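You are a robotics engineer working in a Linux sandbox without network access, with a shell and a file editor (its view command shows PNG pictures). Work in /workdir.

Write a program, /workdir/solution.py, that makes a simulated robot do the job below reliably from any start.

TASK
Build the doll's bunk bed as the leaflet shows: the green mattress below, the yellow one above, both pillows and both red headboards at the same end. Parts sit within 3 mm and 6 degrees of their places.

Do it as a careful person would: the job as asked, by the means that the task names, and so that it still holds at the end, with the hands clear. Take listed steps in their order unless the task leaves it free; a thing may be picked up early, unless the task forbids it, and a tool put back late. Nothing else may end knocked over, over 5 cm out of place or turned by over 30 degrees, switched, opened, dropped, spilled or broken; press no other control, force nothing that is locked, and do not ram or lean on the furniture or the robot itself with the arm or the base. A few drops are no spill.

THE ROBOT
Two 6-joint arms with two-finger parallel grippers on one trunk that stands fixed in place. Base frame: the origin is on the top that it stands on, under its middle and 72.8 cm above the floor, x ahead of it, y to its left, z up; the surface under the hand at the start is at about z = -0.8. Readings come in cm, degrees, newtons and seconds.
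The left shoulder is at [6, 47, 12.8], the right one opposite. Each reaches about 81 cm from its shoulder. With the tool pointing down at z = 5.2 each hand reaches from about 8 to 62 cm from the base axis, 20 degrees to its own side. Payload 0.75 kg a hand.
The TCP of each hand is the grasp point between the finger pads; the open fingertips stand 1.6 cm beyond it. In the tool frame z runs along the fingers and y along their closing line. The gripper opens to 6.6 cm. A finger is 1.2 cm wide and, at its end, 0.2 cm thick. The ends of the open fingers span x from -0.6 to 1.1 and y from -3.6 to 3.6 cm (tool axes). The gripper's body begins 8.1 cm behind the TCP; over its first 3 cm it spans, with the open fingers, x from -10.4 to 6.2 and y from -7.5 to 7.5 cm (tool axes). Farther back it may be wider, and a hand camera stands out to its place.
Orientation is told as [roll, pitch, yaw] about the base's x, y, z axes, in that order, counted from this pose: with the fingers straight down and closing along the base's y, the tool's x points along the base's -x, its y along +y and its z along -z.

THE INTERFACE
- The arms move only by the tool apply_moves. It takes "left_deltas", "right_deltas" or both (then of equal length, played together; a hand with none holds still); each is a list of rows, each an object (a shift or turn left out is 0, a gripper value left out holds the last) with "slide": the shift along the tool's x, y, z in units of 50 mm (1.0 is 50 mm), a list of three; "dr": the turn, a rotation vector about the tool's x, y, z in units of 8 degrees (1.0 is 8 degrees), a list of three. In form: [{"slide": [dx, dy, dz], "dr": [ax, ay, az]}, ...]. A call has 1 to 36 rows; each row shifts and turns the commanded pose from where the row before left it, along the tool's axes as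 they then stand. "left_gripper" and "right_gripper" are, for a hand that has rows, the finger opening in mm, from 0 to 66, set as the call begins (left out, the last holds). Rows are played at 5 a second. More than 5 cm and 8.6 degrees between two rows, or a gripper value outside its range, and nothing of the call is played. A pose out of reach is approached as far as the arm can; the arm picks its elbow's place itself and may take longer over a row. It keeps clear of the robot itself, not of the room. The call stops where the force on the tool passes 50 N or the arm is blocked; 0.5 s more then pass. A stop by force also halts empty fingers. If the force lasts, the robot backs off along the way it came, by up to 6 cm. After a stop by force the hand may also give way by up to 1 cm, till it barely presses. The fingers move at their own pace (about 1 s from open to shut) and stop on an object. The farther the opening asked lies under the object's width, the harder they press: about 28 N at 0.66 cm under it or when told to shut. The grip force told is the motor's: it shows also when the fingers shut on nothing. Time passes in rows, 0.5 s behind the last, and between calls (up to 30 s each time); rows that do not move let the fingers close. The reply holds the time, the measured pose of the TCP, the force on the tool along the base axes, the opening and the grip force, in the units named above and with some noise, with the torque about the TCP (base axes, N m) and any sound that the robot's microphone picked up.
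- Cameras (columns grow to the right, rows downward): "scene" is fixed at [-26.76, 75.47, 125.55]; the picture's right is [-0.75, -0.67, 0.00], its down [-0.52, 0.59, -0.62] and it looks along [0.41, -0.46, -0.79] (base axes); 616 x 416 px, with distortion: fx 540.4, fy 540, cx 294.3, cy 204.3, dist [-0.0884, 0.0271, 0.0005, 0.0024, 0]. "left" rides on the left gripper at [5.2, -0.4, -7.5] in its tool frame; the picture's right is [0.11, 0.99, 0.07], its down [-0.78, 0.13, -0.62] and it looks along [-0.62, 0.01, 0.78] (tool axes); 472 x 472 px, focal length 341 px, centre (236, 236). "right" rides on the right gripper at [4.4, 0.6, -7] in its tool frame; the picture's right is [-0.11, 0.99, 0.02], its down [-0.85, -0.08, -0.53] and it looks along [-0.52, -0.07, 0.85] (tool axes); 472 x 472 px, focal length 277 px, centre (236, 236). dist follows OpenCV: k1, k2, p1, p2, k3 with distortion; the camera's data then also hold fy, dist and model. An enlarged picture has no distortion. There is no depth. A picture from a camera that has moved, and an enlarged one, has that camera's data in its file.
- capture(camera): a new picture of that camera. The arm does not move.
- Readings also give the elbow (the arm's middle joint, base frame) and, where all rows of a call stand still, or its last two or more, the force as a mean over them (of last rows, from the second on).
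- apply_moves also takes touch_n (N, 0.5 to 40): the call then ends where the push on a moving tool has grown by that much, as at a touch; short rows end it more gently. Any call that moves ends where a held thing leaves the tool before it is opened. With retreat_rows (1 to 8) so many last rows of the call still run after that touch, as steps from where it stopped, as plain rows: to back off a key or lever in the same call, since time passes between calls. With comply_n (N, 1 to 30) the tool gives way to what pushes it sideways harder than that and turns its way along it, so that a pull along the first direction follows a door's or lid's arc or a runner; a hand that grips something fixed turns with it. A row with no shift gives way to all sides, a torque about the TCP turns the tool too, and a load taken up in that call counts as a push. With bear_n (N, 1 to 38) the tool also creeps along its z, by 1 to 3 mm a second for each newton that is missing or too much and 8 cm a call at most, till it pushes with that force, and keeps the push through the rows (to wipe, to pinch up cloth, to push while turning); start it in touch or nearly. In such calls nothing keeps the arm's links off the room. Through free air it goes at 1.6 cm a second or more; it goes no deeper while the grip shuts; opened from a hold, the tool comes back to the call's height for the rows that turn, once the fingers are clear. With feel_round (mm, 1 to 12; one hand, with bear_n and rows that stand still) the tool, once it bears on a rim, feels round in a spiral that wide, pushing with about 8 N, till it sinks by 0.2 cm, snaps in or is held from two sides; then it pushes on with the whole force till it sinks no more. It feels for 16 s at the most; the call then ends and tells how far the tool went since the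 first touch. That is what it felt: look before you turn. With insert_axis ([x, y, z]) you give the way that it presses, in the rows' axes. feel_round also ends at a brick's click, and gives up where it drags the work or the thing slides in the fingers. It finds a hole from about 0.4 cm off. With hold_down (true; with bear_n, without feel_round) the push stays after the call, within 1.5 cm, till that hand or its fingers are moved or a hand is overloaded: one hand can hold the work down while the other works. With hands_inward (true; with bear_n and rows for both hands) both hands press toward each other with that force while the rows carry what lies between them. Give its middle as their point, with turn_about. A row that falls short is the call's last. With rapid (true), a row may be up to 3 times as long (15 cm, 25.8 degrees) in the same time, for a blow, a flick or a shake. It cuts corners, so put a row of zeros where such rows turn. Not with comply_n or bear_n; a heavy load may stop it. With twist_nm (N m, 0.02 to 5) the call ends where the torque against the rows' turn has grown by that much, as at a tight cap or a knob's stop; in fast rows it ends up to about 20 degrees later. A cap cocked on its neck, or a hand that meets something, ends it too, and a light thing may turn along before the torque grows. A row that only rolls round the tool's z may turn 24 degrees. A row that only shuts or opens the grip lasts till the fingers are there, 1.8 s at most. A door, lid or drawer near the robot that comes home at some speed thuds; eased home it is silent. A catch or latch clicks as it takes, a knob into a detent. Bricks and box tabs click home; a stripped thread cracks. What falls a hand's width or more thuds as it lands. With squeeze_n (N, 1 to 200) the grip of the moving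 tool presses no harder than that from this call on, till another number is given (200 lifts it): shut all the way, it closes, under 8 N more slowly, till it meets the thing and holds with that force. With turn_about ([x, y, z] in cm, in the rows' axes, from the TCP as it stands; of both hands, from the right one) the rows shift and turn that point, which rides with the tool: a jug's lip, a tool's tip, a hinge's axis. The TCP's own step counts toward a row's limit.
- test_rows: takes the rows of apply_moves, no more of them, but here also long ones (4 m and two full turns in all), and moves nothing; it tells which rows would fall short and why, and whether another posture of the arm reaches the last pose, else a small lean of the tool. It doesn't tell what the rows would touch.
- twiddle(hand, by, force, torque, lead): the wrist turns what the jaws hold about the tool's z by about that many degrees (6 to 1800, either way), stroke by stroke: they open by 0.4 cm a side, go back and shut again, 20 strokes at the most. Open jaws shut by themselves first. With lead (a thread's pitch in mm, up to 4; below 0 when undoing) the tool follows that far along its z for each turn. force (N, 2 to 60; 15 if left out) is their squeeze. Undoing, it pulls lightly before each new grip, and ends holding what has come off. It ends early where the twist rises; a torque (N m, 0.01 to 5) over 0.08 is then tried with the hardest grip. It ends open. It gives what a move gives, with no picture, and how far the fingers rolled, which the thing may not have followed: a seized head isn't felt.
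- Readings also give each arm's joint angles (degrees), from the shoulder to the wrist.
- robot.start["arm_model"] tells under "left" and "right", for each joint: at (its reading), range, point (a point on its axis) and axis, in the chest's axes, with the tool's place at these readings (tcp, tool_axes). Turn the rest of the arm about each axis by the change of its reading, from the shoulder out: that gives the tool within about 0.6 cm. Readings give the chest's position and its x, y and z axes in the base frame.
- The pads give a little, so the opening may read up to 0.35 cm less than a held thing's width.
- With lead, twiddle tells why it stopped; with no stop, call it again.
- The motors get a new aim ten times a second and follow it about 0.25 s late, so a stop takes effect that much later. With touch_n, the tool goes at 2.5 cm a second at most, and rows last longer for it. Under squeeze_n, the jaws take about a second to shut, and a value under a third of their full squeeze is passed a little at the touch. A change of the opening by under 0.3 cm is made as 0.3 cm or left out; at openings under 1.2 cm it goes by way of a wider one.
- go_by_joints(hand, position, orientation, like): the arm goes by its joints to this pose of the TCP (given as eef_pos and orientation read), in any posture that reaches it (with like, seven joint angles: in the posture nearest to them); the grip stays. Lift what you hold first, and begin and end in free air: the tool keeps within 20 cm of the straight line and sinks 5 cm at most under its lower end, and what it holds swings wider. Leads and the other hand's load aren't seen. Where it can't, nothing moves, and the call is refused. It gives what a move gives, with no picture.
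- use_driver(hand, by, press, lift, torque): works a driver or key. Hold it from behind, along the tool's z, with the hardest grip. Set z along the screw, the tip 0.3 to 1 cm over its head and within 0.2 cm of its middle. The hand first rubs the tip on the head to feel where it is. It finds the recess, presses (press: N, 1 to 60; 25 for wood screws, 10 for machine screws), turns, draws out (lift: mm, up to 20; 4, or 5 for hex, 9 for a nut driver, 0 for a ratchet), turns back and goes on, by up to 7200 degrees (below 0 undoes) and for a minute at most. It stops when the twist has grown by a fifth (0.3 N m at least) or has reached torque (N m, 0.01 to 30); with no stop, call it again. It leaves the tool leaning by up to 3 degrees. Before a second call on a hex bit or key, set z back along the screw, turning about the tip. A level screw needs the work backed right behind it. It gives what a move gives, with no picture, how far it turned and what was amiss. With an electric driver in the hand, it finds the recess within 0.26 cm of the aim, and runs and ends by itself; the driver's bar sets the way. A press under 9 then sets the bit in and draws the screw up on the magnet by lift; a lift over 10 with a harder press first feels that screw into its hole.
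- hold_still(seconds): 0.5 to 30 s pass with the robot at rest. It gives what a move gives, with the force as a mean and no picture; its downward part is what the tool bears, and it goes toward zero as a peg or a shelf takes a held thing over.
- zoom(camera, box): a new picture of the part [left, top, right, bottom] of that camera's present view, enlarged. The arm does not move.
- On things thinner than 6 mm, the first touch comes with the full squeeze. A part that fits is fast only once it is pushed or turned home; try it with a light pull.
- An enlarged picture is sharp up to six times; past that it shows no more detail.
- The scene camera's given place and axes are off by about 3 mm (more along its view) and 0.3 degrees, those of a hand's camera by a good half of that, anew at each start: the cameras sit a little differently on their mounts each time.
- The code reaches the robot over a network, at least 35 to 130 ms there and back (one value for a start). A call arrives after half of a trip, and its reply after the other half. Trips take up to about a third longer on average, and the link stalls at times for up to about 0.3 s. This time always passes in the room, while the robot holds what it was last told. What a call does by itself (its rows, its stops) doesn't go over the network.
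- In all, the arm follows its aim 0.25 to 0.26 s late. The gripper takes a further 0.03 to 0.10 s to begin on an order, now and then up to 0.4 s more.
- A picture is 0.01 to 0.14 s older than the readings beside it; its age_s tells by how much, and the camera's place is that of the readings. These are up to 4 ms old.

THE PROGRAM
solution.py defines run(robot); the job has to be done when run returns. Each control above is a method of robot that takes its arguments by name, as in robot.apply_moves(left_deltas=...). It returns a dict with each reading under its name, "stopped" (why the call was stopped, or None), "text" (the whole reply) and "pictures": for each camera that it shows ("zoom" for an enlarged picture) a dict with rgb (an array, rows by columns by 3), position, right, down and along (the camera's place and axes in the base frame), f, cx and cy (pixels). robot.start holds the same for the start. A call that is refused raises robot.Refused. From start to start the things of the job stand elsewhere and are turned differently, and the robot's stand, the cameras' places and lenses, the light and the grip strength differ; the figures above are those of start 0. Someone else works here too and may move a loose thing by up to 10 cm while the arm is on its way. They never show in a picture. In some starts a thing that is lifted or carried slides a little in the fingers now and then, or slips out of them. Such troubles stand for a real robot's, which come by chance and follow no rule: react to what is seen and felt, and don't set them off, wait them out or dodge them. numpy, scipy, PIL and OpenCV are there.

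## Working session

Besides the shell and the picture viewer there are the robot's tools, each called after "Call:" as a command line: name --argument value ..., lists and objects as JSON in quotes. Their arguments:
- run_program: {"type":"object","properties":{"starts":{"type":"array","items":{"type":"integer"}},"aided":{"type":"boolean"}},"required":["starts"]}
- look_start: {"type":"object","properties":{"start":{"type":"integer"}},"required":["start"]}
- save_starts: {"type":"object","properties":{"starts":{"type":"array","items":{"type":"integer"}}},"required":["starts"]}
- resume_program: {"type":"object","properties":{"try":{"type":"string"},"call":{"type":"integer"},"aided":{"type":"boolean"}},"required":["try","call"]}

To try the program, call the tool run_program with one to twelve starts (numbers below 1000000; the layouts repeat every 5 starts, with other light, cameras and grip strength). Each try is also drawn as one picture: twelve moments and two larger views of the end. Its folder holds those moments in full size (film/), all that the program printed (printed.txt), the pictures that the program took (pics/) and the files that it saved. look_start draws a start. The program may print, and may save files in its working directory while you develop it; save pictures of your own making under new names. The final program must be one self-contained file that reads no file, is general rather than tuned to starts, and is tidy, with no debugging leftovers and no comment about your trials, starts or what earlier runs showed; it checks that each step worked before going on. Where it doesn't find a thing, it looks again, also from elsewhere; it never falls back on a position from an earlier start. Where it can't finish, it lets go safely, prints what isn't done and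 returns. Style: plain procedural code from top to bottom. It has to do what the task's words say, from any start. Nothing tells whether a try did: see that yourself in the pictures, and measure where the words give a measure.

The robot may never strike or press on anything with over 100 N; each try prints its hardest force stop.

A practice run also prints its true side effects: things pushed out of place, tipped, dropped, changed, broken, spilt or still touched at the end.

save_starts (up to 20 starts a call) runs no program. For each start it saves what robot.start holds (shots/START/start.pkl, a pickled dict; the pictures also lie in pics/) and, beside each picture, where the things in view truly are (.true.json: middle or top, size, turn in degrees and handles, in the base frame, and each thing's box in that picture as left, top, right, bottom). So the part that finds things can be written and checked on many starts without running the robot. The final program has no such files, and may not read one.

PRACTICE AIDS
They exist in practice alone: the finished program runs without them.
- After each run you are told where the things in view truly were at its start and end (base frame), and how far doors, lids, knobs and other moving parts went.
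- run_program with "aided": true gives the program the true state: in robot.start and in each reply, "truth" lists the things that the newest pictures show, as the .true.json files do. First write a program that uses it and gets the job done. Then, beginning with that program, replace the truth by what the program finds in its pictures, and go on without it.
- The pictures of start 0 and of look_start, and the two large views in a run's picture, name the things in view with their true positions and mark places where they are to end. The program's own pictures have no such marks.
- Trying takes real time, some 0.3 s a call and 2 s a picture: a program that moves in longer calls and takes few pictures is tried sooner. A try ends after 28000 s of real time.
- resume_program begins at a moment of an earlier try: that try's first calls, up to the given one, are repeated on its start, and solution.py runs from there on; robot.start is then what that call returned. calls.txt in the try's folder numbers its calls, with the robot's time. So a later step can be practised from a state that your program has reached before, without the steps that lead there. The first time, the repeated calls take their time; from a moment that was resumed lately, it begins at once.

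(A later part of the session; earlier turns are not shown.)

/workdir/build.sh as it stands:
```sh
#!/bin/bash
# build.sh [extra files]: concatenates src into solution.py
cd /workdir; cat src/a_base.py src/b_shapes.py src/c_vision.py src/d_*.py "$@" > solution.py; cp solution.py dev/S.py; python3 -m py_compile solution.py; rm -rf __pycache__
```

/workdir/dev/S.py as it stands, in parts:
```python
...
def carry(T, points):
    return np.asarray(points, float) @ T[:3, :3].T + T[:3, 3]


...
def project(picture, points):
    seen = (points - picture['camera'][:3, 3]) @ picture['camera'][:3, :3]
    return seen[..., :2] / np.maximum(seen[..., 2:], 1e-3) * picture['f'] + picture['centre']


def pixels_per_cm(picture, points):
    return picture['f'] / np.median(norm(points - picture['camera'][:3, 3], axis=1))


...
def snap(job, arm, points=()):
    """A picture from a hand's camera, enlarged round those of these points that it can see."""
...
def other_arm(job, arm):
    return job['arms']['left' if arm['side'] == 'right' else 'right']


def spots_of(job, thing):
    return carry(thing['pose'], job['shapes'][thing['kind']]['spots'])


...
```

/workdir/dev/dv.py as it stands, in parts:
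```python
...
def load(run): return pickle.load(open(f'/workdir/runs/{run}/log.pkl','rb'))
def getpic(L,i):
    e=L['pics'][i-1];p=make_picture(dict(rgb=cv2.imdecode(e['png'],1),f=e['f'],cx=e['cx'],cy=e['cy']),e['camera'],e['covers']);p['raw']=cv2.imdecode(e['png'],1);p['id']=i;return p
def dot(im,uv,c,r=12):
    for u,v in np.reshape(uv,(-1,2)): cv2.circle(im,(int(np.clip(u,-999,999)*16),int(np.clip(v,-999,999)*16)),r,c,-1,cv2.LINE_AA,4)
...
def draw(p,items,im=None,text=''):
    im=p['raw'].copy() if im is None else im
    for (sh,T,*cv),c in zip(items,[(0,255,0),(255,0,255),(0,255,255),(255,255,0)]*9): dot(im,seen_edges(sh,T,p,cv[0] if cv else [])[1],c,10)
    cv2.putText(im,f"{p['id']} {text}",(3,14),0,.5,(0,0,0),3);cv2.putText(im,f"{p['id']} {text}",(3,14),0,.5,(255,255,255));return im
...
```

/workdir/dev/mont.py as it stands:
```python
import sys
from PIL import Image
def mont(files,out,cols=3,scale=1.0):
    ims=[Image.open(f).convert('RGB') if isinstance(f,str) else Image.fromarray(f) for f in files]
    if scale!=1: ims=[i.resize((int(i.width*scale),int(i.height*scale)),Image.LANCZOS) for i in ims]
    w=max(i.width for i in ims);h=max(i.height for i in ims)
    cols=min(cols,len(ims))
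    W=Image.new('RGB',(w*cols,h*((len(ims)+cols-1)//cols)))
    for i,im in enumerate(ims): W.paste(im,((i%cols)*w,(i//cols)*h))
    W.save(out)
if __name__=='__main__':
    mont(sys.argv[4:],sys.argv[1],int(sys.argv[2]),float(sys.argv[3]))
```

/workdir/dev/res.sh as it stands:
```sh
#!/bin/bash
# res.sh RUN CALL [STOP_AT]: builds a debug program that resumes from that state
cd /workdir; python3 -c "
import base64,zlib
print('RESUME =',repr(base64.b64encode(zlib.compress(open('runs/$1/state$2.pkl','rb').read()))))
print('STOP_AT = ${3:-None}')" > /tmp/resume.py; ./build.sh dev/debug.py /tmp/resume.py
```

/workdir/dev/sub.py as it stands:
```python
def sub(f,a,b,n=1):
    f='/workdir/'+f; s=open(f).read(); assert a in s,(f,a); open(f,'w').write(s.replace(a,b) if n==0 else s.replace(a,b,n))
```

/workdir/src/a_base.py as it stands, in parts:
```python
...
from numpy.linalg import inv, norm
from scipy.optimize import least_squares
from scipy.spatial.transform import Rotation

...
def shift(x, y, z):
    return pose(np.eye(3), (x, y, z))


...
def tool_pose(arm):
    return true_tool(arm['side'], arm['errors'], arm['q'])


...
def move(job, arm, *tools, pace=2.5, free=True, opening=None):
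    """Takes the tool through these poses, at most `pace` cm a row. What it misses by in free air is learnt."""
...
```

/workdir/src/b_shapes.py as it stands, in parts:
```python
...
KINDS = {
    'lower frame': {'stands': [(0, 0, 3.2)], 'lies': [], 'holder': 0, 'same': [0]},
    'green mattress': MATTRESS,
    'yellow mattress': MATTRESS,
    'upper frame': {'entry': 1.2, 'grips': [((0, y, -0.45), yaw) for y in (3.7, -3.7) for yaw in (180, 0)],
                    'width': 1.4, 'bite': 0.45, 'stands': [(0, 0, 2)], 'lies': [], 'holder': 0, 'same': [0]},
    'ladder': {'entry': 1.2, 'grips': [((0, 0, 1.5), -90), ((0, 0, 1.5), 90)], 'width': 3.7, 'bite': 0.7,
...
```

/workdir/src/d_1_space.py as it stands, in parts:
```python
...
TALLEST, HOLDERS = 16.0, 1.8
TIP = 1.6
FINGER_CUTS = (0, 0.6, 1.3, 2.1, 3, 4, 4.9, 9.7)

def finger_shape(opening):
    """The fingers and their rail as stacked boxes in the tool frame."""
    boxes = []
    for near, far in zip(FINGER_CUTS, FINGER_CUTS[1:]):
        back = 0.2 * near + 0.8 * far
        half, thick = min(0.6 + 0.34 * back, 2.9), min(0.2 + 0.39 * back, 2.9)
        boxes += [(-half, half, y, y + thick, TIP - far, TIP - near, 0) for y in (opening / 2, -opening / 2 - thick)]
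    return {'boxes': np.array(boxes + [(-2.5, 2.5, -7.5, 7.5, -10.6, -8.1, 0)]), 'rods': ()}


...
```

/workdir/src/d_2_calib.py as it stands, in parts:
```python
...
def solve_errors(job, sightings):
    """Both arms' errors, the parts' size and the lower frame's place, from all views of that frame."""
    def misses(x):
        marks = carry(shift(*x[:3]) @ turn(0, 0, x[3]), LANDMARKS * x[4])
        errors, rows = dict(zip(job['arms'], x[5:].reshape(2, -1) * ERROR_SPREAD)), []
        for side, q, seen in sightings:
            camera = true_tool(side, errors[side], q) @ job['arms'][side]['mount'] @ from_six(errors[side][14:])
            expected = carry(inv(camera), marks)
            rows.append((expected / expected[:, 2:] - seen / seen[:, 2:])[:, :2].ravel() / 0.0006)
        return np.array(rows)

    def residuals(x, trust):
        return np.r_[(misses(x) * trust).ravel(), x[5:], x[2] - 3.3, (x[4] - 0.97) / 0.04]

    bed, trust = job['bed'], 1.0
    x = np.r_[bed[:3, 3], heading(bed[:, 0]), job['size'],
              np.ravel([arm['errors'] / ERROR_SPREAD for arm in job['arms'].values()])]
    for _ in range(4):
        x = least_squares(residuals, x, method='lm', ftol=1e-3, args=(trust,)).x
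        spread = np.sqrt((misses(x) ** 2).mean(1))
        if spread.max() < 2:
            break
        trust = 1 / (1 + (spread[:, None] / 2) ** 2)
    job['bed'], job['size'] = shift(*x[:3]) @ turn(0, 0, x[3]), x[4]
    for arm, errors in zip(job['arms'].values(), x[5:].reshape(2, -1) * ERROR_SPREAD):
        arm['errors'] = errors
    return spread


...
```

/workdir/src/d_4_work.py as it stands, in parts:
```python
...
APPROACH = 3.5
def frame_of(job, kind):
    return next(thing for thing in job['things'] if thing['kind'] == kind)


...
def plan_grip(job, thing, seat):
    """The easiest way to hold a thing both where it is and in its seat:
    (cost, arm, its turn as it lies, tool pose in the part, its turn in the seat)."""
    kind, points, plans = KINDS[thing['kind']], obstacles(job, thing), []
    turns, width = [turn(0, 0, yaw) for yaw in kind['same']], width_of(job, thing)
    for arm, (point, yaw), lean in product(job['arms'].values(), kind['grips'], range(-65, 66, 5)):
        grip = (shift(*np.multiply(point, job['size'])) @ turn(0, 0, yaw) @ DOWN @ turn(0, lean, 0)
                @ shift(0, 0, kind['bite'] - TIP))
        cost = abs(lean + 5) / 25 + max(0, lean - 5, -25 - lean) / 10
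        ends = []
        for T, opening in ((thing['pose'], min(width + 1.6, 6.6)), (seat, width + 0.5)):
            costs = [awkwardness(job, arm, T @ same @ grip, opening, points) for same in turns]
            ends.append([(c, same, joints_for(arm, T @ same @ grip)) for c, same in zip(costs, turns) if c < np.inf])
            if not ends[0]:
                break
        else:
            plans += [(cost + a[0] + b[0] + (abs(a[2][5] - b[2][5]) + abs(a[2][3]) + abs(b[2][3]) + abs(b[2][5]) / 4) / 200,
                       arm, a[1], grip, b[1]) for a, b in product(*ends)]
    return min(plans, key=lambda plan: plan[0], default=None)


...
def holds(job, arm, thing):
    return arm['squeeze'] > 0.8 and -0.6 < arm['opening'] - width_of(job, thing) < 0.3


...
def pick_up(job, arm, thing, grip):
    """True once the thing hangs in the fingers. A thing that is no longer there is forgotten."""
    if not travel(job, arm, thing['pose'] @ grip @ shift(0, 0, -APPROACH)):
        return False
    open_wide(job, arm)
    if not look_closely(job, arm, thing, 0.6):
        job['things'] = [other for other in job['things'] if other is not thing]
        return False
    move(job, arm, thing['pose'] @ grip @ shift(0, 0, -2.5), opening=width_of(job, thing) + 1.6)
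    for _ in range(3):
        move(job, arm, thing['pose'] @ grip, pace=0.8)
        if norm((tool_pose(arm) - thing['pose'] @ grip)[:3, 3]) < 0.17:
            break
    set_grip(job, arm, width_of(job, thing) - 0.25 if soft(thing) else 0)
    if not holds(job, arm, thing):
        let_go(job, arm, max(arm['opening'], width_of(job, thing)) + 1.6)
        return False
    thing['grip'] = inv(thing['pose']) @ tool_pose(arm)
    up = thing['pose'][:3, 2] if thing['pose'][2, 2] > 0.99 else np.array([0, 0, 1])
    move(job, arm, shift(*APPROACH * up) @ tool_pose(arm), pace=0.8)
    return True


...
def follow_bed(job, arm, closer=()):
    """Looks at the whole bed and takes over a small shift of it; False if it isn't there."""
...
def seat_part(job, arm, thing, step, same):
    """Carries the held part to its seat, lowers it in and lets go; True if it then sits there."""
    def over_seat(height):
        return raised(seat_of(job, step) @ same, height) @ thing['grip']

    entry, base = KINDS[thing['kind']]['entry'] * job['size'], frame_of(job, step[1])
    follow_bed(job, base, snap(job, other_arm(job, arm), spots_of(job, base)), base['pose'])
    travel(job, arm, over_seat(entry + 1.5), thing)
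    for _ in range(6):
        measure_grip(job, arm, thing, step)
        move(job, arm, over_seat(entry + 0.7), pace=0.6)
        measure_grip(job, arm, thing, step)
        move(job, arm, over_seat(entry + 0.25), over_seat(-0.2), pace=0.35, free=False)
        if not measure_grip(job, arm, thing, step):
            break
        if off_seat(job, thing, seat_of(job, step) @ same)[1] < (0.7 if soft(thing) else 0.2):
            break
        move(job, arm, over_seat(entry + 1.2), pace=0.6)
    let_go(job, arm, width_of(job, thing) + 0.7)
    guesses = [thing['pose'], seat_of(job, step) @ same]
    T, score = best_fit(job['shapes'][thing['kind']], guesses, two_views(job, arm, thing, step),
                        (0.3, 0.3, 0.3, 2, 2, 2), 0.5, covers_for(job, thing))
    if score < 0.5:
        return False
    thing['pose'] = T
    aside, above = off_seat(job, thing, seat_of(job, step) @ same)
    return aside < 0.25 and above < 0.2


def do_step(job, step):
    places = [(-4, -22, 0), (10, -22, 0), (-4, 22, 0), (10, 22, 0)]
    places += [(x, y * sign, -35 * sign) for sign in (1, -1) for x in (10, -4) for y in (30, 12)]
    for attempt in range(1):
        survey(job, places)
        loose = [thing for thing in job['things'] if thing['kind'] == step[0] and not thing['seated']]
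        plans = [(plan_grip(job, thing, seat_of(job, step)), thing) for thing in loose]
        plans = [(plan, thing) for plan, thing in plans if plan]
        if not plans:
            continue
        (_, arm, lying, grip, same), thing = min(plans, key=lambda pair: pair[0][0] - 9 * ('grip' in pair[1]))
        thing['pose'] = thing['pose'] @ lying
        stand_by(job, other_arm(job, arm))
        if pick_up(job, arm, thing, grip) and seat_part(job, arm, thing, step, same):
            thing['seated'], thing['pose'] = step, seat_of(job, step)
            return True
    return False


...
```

Call:
run_program --starts '[1,2]' --aided true

```text
start 1: the program ran to its end; ended at 183 s after 74 calls; force stops 0; side effects: bunk green is still touched; picture: runs/017_start1/film.png
truly, at the start (base frame, cm): bed post middle [42.7, 25.9, 5.2], turned -1.0 degrees; bed post middle [42.4, 22.1, 5.2], turned 104.0 degrees; bed post middle [42.1, 18.2, 5.2], turned -67.0 degrees; bed post middle [41.8, 14.4, 5.2], turned -43.0 degrees; upper bunk frame middle [33.8, 21.0, 2.5], turned 84.0 degrees; bed slat middle [19.5, -16.7, 1.3], turned -95.0 degrees; bed slat middle [19.1, -21.5, 1.3], turned 85.0 degrees; bed slat middle [18.7, -26.3, 1.3], turned 85.0 degrees; green mattress middle [22.1, 21.8, 1.5], turned -95.0 degrees; yellow mattress middle [21.5, -34.8, 1.5], turned -5.0 degrees; guard rail middle [32.7, -21.2, 2.5], turned 85.0 degrees; bunk ladder middle [32.7, -33.3, 7.4], turned -95.0 degrees; lower bunk frame middle [24.1, -1.1, 3.1], turned -95.0 degrees; blue work board middle [31.4, -1.7, 0.8], turned -95.0 degrees; leaflet middle [61.0, 34.6, 12.6], turned -95.0 degrees
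truly, at the end (base frame, cm): bed post middle [42.7, 25.9, 5.2], turned -1.0 degrees; bed post middle [42.4, 22.1, 5.2], turned 104.0 degrees; bed post middle [42.1, 18.2, 5.2], turned -67.0 degrees; bed post middle [41.8, 14.4, 5.2], turned -43.0 degrees; upper bunk frame middle [33.8, 21.0, 2.5], turned 84.0 degrees; bed slat middle [19.5, -16.7, 1.3], turned -95.0 degrees; bed slat middle [19.1, -21.5, 1.3], turned 85.0 degrees; bed slat middle [18.7, -26.3, 1.3], turned 85.0 degrees; green mattress middle [22.0, 21.8, 5.2], turned -95.0 degrees; yellow mattress middle [21.5, -34.8, 1.5], turned -5.0 degrees; guard rail middle [32.7, -21.2, 2.5], turned 85.0 degrees; bunk ladder middle [32.7, -33.3, 7.4], turned -95.0 degrees; lower bunk frame middle [24.1, -1.1, 3.1], turned -95.0 degrees; blue work board middle [31.4, -1.7, 0.8], turned -95.0 degrees; grey work board middle [8.9, 0.1, -18.7], turned -95.0 degrees; leaflet middle [61.0, 34.6, 12.6], turned -95.0 degrees
CRASH s_of(job, base)), base['pose'])
    ~~~~~~~~~~^^^^^^^^^^^^^^^^^^^^^^^^^^^^^^^^^^^^^^^^^^^^^^^^^^^^^^^^^^^^^^^^^^^^^^^^^^^^^^
  File "solution.py", line 1144, in <lambda>
    globals()[name] = lambda *a, **k: f(orig, *a, **k)
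                                      ~^^^^^^^^^^^^^^^
  File "solution.py", line 1189, in _
    thing = top_frame(job)[0]; n = _DBG['n']; T = thing['pose']; r = orig(job, *a); d = to_six(inv(T) @ thing['pose'])
                                                                     ~~~~^^^^^^^^^
TypeError: follow_bed() takes from 2 to 3 positional arguments but 4 were given

start 2: the program ran to its end; ended at 280 s after 79 calls; force stops 0; side effects: bunk green is still touched; picture: runs/017_start2/film.png
truly, at the start (base frame, cm): bed post middle [41.7, 30.2, 5.5], turned -162.0 degrees; bed post middle [41.7, 26.3, 5.5], turned 8.0 degrees; bed post middle [41.7, 22.4, 5.5], turned 38.0 degrees; bed post middle [41.7, 18.5, 5.5], turned -100.0 degrees; upper bunk frame middle [33.2, 25.0, 2.8], turned 82.0 degrees; bed slat middle [21.5, -14.9, 1.5], turned 90.0 degrees; bed slat middle [21.5, -19.8, 1.5], turned 139.0 degrees; bed slat middle [21.5, -24.7, 1.5], turned -90.0 degrees; green mattress middle [21.1, 24.4, 1.7], turned -90.0 degrees; yellow mattress middle [24.9, -33.0, 1.7], turned 0.0 degrees; guard rail middle [35.3, -18.3, 2.8], turned 91.0 degrees; bunk ladder middle [36.1, -30.6, 7.7], turned -90.0 degrees; lower bunk frame middle [25.0, 1.3, 3.4], turned -90.0 degrees; blue work board middle [32.3, 1.3, 1.0], turned -90.0 degrees; leaflet middle [59.1, 39.8, 12.8], turned -90.0 degrees
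truly, at the end (base frame, cm): bed post middle [41.7, 30.2, 5.5], turned -162.0 degrees; bed post middle [41.7, 26.3, 5.5], turned 8.0 degrees; bed post middle [41.7, 22.4, 5.5], turned 38.0 degrees; bed post middle [41.7, 18.5, 5.5], turned -100.0 degrees; upper bunk frame middle [33.2, 25.0, 2.8], turned 82.0 degrees; bed slat middle [21.5, -14.9, 1.5], turned 90.0 degrees; bed slat middle [21.5, -19.8, 1.5], turned 139.0 degrees; bed slat middle [21.5, -24.7, 1.5], turned -90.0 degrees; green mattress middle [21.1, 24.4, 5.4], turned -90.0 degrees; yellow mattress middle [24.9, -33.0, 1.7], turned 0.0 degrees; guard rail middle [35.3, -18.3, 2.8], turned 91.0 degrees; bunk ladder middle [36.1, -30.6, 7.7], turned -90.0 degrees; lower bunk frame middle [25.0, 1.3, 3.4], turned -90.0 degrees; blue work board middle [32.3, 1.3, 1.0], turned -90.0 degrees; grey work board middle [9.8, 1.3, -18.4], turned -90.0 degrees; leaflet middle [59.1, 39.8, 12.8], turned -90.0 degrees
CRASH s_of(job, base)), base['pose'])
    ~~~~~~~~~~^^^^^^^^^^^^^^^^^^^^^^^^^^^^^^^^^^^^^^^^^^^^^^^^^^^^^^^^^^^^^^^^^^^^^^^^^^^^^^
  File "solution.py", line 1144, in <lambda>
    globals()[name] = lambda *a, **k: f(orig, *a, **k)
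                                      ~^^^^^^^^^^^^^^^
  File "solution.py", line 1189, in _
    thing = top_frame(job)[0]; n = _DBG['n']; T = thing['pose']; r = orig(job, *a); d = to_six(inv(T) @ thing['pose'])
                                                                     ~~~~^^^^^^^^^
TypeError: follow_bed() takes from 2 to 3 positional arguments but 4 were given
```

```bash
cd /workdir && python3 - <<'E'
import sys; sys.path.insert(0,'dev')
from sub import sub
sub('src/d_4_work.py',"""    entry, base = KINDS[thing['kind']]['entry'] * job['size'], frame_of(job, step[1])
    follow_bed(job, base, snap(job, other_arm(job, arm), spots_of(job, base)), base['pose'])
""","""    entry = KINDS[thing['kind']]['entry'] * job['size']
    follow_bed(job, other_arm(job, arm))
""")
E
grep STEP runs/016_start[12]/log.txt | grep upper; awk '/move/{print $NF}' runs/017_start2/log.txt | tr '\n' ' '; dev/res.sh 016_start1 174
```

```text
runs/016_start1/log.txt:[328/52] STEP ('upper frame', 'lower frame', (0, 0, 9.2)) call 174
runs/016_start2/log.txt:[388/71] STEP ('upper frame', 'lower frame', (0, 0, 9.2)) call 206
3.9 7.5 11.0 23.4 28.5 32.2 37.5 49.0 53.0 59.9 63.3 74.6 78.9 106.2 120.3 133.5 154.0 176.9 191.5 198.9 207.3 219.4 226.2 230.6 244.2 251.8 256.8 264.2 272.2 273.6 275.8 280.0 
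```

Call:
resume_program --try "016_start1" --call 174 --aided true

```text
start 1: the program ran to its end; ended at 387 s after 19 calls; force stops 0; side effects: none; picture: runs/018_start1/film.png
truly, at the start (base frame, cm): bed post middle [42.7, 25.9, 5.2], turned -1.0 degrees; bed post middle [42.4, 22.1, 5.2], turned 104.0 degrees; bed post middle [42.1, 18.2, 5.2], turned -67.0 degrees; bed post middle [41.8, 14.4, 5.2], turned -43.0 degrees; upper bunk frame middle [33.8, 21.0, 2.5], turned 84.0 degrees; bed slat middle [19.5, -16.7, 1.3], turned -95.0 degrees; bed slat middle [19.1, -21.5, 1.3], turned 85.0 degrees; bed slat middle [18.7, -26.3, 1.3], turned 85.0 degrees; green mattress middle [22.1, 21.8, 1.5], turned -95.0 degrees; yellow mattress middle [21.5, -34.8, 1.5], turned -5.0 degrees; guard rail middle [32.7, -21.2, 2.5], turned 85.0 degrees; bunk ladder middle [32.7, -33.3, 7.4], turned -95.0 degrees; lower bunk frame middle [24.1, -1.1, 3.1], turned -95.0 degrees; blue work board middle [31.4, -1.7, 0.8], turned -95.0 degrees; leaflet middle [61.0, 34.6, 12.6], turned -95.0 degrees
truly, at the end (base frame, cm): bed post middle [26.9, -9.2, 6.8], turned -43.0 degrees; bed post middle [19.8, -8.8, 6.8], turned 57.0 degrees; bed post middle [27.8, 6.6, 6.8], turned -74.0 degrees; bed post middle [20.7, 7.0, 6.8], turned -77.0 degrees; upper bunk frame middle [34.2, 20.9, 2.5], turned 84.0 degrees; bed slat middle [19.5, -16.7, 1.3], turned -95.0 degrees; bed slat middle [19.1, -21.5, 1.3], turned 85.0 degrees; bed slat middle [18.7, -26.3, 1.3], turned 85.0 degrees; green mattress middle [23.9, -1.2, 3.8], turned -94.0 degrees; yellow mattress middle [21.5, -34.8, 1.5], turned -5.0 degrees; guard rail middle [32.7, -21.2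, 2.5], turned 85.0 degrees; bunk ladder middle [32.7, -33.3, 7.4], turned -95.0 degrees; lower bunk frame middle [23.8, -1.1, 3.1], turned -93.0 degrees; blue work board middle [31.4, -1.7, 0.8], turned -95.0 degrees
Not done: upper frame
```

```bash
cd /workdir && cut -c1-200 runs/018_start1/log.txt; grep -a "cal" runs/017_start2/log.txt | cut -c1-12 | tr '\n' ' '; cat runs/018_start1/calls.txt | tail -19 | tr '\n' ';'; ls runs/018_start1/pics | tr '\n' ' '
```

```text
[207/1] STEP ('upper frame', 'lower frame', (0, 0, 9.2)) call 174
[207/1] plan upper frame (0.82, 'left', 'lean', -5) [-43 -57 88 8 63 -125]
[212/1]     move l [20.8 20.2 12.9] [37.3 20.2 12.9] [37.3 20.2 6.4] miss [0 -0.15 0.06] [0 0.1 -0.1] F [-0.3, -1.3, 4.0] t 349.1
[212/1]   look True #1:0.78 [0.02 0.12 -0.22 0.44 -0.02 -0.07]
[213/1]     move l [37.4 20.3 5.2] miss [0.04 -0.05 0.09] [0 0 0.2] F [1.7, -0.9, 3.6] t 350.6
[214/1]     move l [37.4 20.5 2.7] miss [-0.06 0 0.03] [-0.1 0 0.2] F [1.3, -0.6, 2.4] t 352.8
[216/1]     grip 0 1.29 29.2
[218/1] !! stopped in row 9 (left hand): the held thing left the tool; the commanded pose is now the measured one ['t: 357.4', "left joints allow a turn about the tool's z of: [300.0, -50.0]", 'stoppe
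[218/1]     move l [37.3 20.5 6.2] miss [-0.06 -0.07 -0.03] [0 -0.1 -0.4] F [-1.4, 1.1, -0.8] t 357.4
[218/1] PICK upper frame True 0.0
[224/1]     move l [37.3 20.5 15.3] [20.4 -0.8 15.3] miss [0.02 0.01 -0.18] [0.1 0.4 0.1] F [-2.1, 9.8, -2.8] t 368.1
[224/1]   meas False 0.0 d [0 0 0 0 0 0] off [22.58 -8.71 -10 -0.36 0.56 177.61] reg
[225/1]     move l [20.4 -0.8 14.5] miss [-0.08 -0.11 0.23] [-0.2 0.1 0.2] F [2.2, -9.2, 1.6] t 369.7
[225/1]   meas False 0.0 d [0 0 0 0 0 0] off [22.58 -8.71 -10 -0.36 0.56 177.61] reg
[227/1]     move l [20.4 -0.8 14.1] [20.4 -0.8 12.5] miss [-0.16 0.1 -0.5] [0.4 0.1 -0.6] F [-0.7, 0.5, 1.3] t 373.1
[227/1]   meas False 0.0 d [0 0 0 0 0 0] off [22.58 -8.71 -10 -0.36 0.56 177.61] reg
[228/1]     grip 2.04 2.0 0.0
[229/1]     move l [20.2 -0.4 15.5] miss [0.12 -0.05 -0.26] [0 -0.1 -0.1] F [-0.5, -1.2, -3.8] t 377.3
[230/1]     grip 6.6 6.59 0.0
[231/2] SEAT upper frame False #4:0.81,0.86,0.05 #5:0.81 [22.45 -9.08 -9.97 0.15 0.05 177.62]
[236/2]     move l [20.2 0 28.2] [16.3 20.3 28.2] miss [0.25 -0.02 -0.22] [0.3 0.2 -0.1] F [0.4, -5.1, 3.9] t 386.6
[11/3] cal [ [20/4] cal [ [24/4] cal [ [27/5] cal [ [31/5] cal [ [39/6] cal [ [42/6] cal [ [47/7] cal [ [50/8] cal [ [58/9] cal [ [82/30] cal  [108/41] cal [126/51] cal [149/67] cal [180/87] cal [194/91] cal [205/95] cal [213/99] cal [221/104] ca [232/108] ca [232/109] ST [287/128] Tr 175 347.9 s apply_moves;176 349.1 s apply_moves;177 349.1 s zoom;178 350.6 s apply_moves;179 352.8 s apply_moves;180 354.8 s apply_moves;181 357.4 s apply_moves;182 357.4 s zoom;183 365.4 s apply_moves;184 368.1 s apply_moves;185 369.7 s apply_moves;186 373.1 s apply_moves;187 375.1 s apply_moves;188 377.3 s apply_moves;189 379.4 s apply_moves;190 379.5 s zoom;191 379.6 s zoom;192 379.7 s zoom;193 386.6 s apply_moves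;208_zoom.json 208_zoom.png 211_zoom.json 211_zoom.png 216_zoom.json 216_zoom.png 225_zoom.json 225_zoom.png 226_zoom.json 226_zoom.png 227_zoom.json 227_zoom.png 
```

```bash
cd /workdir && ls runs/018_start1/film; grep -a '!!' runs/018_start1/log.txt | cut -c200-700
```

```text
00_0s.png
01_27s.png
02_54s.png
03_81s.png
04_97s.png
05_123s.png
06_159s.png
07_193s.png
08_229s.png
09_272s.png
10_340s.png
11_387s.png
ed in row 9 (left hand): the held thing left the tool; the commanded pose is now the measured one']
```

View /workdir/runs/018_start1/film.png

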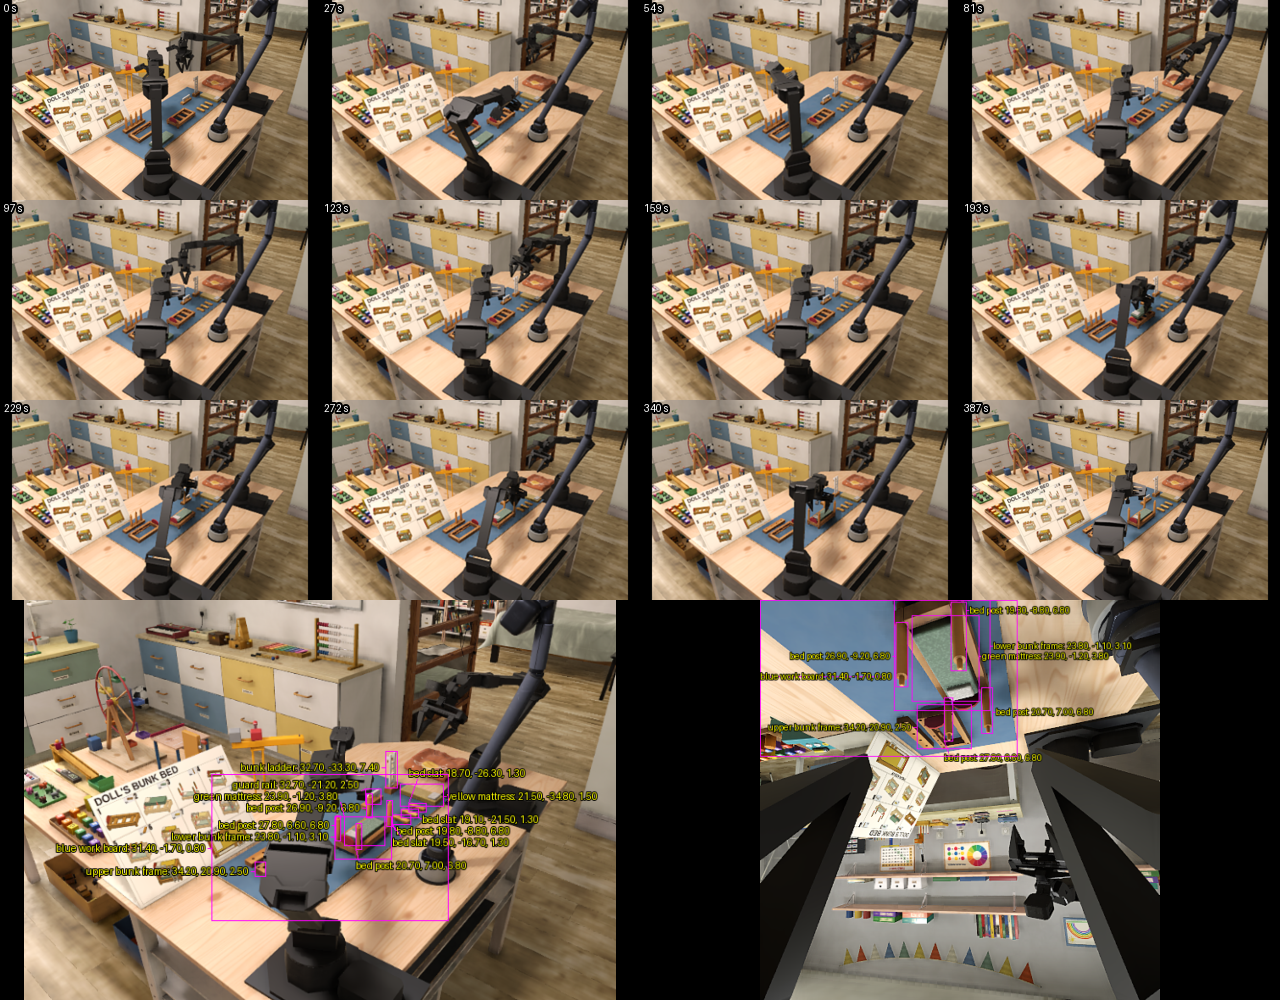

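```bash
cd /workdir && cat > dev/t1.py <<'E'
from dv import *
ims=[]
for run,ids in (('016_start1',(54,64,74,84)),('016_start2',(125,147))):
    L=load(run)
    for i in ids:
        p=getpic(L,i);sh,T=p['covers'][0];pt=carry(T,(0,0,0));c=project(p,pt);k=240/(2.6*pixels_per_cm(p,pt[None]))
        M=np.array([[k,0,240-k*c[0]],[0,k,240-k*c[1]]]);im=cv2.warpAffine((255*(p['raw']/255.)**.5).astype(np.uint8),M,(480,480),flags=cv2.INTER_CUBIC)
        o=sh['boxes'][0,2]
        for s in(1,-1):
            P=[(-.6-.34*4,s*o,1.6-4),(-.6,s*o,1.6),(.6,s*o,1.6),(.6+.34*4,s*o,1.6-4)];Q=[(x,y+s*(.2+.39*(1.6-z)),z) for x,y,z in P]
            for R,col in((P,(0,255,0)),(Q,(255,0,255))): cv2.polylines(im,[((project(p,carry(T,R))*k+M[:,2])*16).astype(np.int32)],False,col,1,cv2.LINE_AA,4)
        dot(im,project(p,carry(T,[(1.5,0,1.6)]))*k+M[:,2],(255,0,0),50)
        ims.append(draw(p,[],im))
mont(ims,'/workdir/pics/m.png',3,1)
E
cd dev && python3 t1.py
```

```text
(no output)
```

View /workdir/pics/m.png

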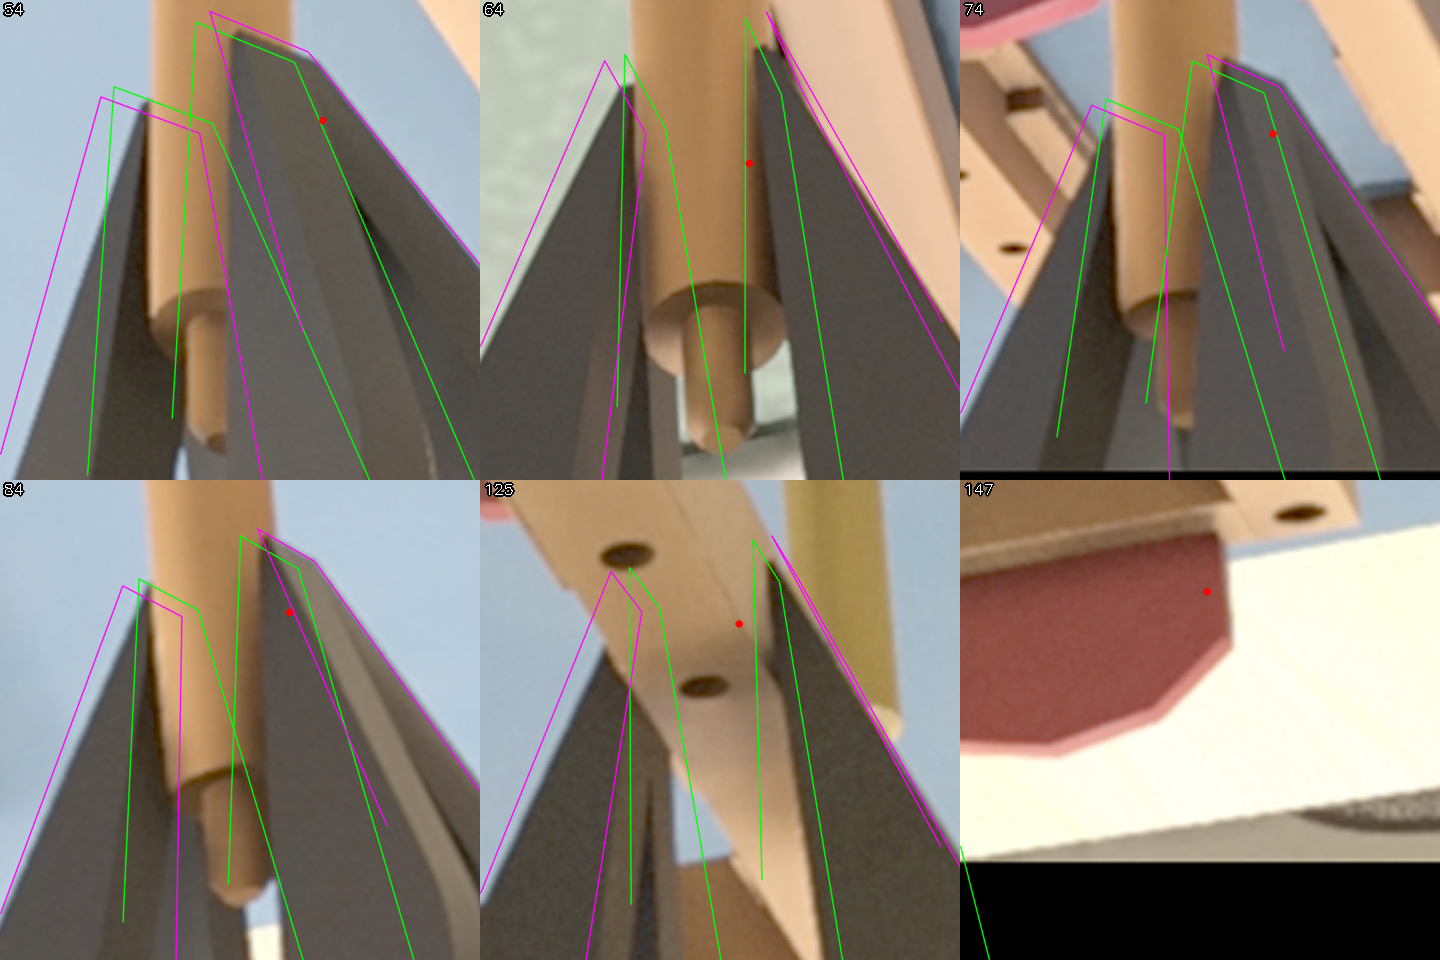

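```bash
cd /workdir && python3 - <<'E'
import sys; sys.path.insert(0,'dev')
from sub import sub
sub('src/b_shapes.py',"((0, y, -0.45), yaw)","((0, y, -0.65), yaw)")
sub('src/b_shapes.py',"'width': 1.4, 'bite': 0.45","'width': 1.4, 'bite': 0.65")
sub('src/d_1_space.py',"TIP = 1.6\n","PAD, TIP = 0.25, 1.6\n")
sub('src/d_1_space.py',"boxes += [(-half, half, y, y + thick, TIP - far, TIP - near, 0) for y in (opening / 2, -opening / 2 - thick)]","boxes += [(PAD - half, PAD + half, y, y + thick, TIP - far, TIP - near, 0)\n                  for y in (opening / 2, -opening / 2 - thick)]")
sub('src/d_4_work.py',"@ shift(0, 0, kind['bite'] - TIP))","@ shift(-PAD, 0, kind['bite'] - TIP))")
sub('src/d_4_work.py',"""    move(job, arm, shift(*APPROACH * up) @ tool_pose(arm), pace=0.8)
    return True""","""    move(job, arm, shift(*APPROACH * up) @ tool_pose(arm), pace=0.8)
    return holds(job, arm, thing)""")
sub('src/d_4_work.py',"for attempt in range(1):","for attempt in range(2):")
sub('src/d_2_calib.py',"""    for _ in range(4):
        x = least_squares(residuals, x, method='lm', ftol=1e-3, args=(trust,)).x
        spread = np.sqrt((misses(x) ** 2).mean(1))
        if spread.max() < 2:
            break
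        trust = 1 / (1 + (spread[:, None] / 2) ** 2)
""","""    for allowed in (100, 30, 8, 3, 2, 2):
        now = residuals(x, trust)
        slopes = np.array([residuals(x + step, trust) - now for step in 1e-5 * np.eye(len(x))]) / 1e-5
        change = np.linalg.lstsq(slopes.T, -now, rcond=None)[0]
        x = x + change
        spread = np.sqrt((misses(x) ** 2).mean(1))
        if spread.max() < 2 and np.abs(change).max() < 0.05:
            break
        trust = 1 / (1 + (spread[:, None] / allowed) ** 2)
""")
sub('src/a_base.py',"from scipy.optimize import least_squares\n","")
E
grep -a "cal" runs/017_start2/log.txt | cut -c1-170 | sed -n '10,12p;20p'; dev/res.sh 016_start1 174
```

```text
[58/9] cal [1.3 0.6 1 0.9 0.6 1.5 1.7 0.7 1.1 1] 0.9868 [26.6 2.25 3.47 0 0 91.53]
[82/30] cal [1.4 0.5 0.9 0.8 0.4 1.7 1.9 0.6 1 0.8 555.2] 0.9875 [25.65 1.82 3.45 0 0 90.33]
[108/41] cal [1.4 0.5 0.9 0.8 0.5 2.1 1.7 0.6 1 0.9 571.6 2.3] 0.9862 [26.04 1.98 3.46 0 0 90.81]
[232/108] cal [1.4 0.5 0.8 0.8 0.4 2.4 1.2 0.5 0.9 1.8 562.1 2.1 0.4 0.1 0.6 0.1 5.1 3.3 0.9 2.6] 0.9829 [24.99 1.55 3.49 0 0 89.47]
```

Call:
resume_program --try "016_start1" --call 174 --aided true

```text
start 1: the program ran to its end; ended at 789 s after 368 calls; force stops 0; side effects: none; picture: runs/019_start1/film.png
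truly, at the start (base frame, cm): bed post middle [42.7, 25.9, 5.2], turned -1.0 degrees; bed post middle [42.4, 22.1, 5.2], turned 104.0 degrees; bed post middle [42.1, 18.2, 5.2], turned -67.0 degrees; bed post middle [41.8, 14.4, 5.2], turned -43.0 degrees; upper bunk frame middle [33.8, 21.0, 2.5], turned 84.0 degrees; bed slat middle [19.5, -16.7, 1.3], turned -95.0 degrees; bed slat middle [19.1, -21.5, 1.3], turned 85.0 degrees; bed slat middle [18.7, -26.3, 1.3], turned 85.0 degrees; green mattress middle [22.1, 21.8, 1.5], turned -95.0 degrees; yellow mattress middle [21.5, -34.8, 1.5], turned -5.0 degrees; guard rail middle [32.7, -21.2, 2.5], turned 85.0 degrees; bunk ladder middle [32.7, -33.3, 7.4], turned -95.0 degrees; lower bunk frame middle [24.1, -1.1, 3.1], turned -95.0 degrees; blue work board middle [31.4, -1.7, 0.8], turned -95.0 degrees; leaflet middle [61.0, 34.6, 12.6], turned -95.0 degrees
truly, at the end (base frame, cm): bed post middle [27.0, -9.1, 6.8], turned -43.0 degrees; bed post middle [19.8, -8.6, 6.8], turned 59.0 degrees; bed post middle [27.9, 6.7, 6.8], turned -74.0 degrees; bed post middle [20.8, 7.2, 6.8], turned -78.0 degrees; upper bunk frame middle [23.9, -0.9, 12.6], turned -94.0 degrees; bed slat middle [23.6, -5.8, 11.0], turned -94.0 degrees; bed slat middle [24.2, 3.8, 11.0], turned 86.0 degrees; bed slat middle [23.9, -1.0, 11.0], turned 86.0 degrees; green mattress middle [23.9, -1.2, 3.8], turned -94.0 degrees; yellow mattress middle [24.0, -1.0, 12.7], turned -94.0 degrees; guard rail middle [20.5, 1.8, 12.9], turned 87.0 degrees; bunk ladder middle [19.6, -5.0, 7.4], turned -93.0 degrees; lower bunk frame middle [23.9, -1.0, 3.1], turned -93.0 degrees; blue work board middle [31.4, -1.7, 0.8], turned -95.0 degrees
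truly, parts that move: toy crane skip slides from 0 (shut) to 150 (open) mm: -0 at the start, -0 to -0 on the way, -0 at the end
```

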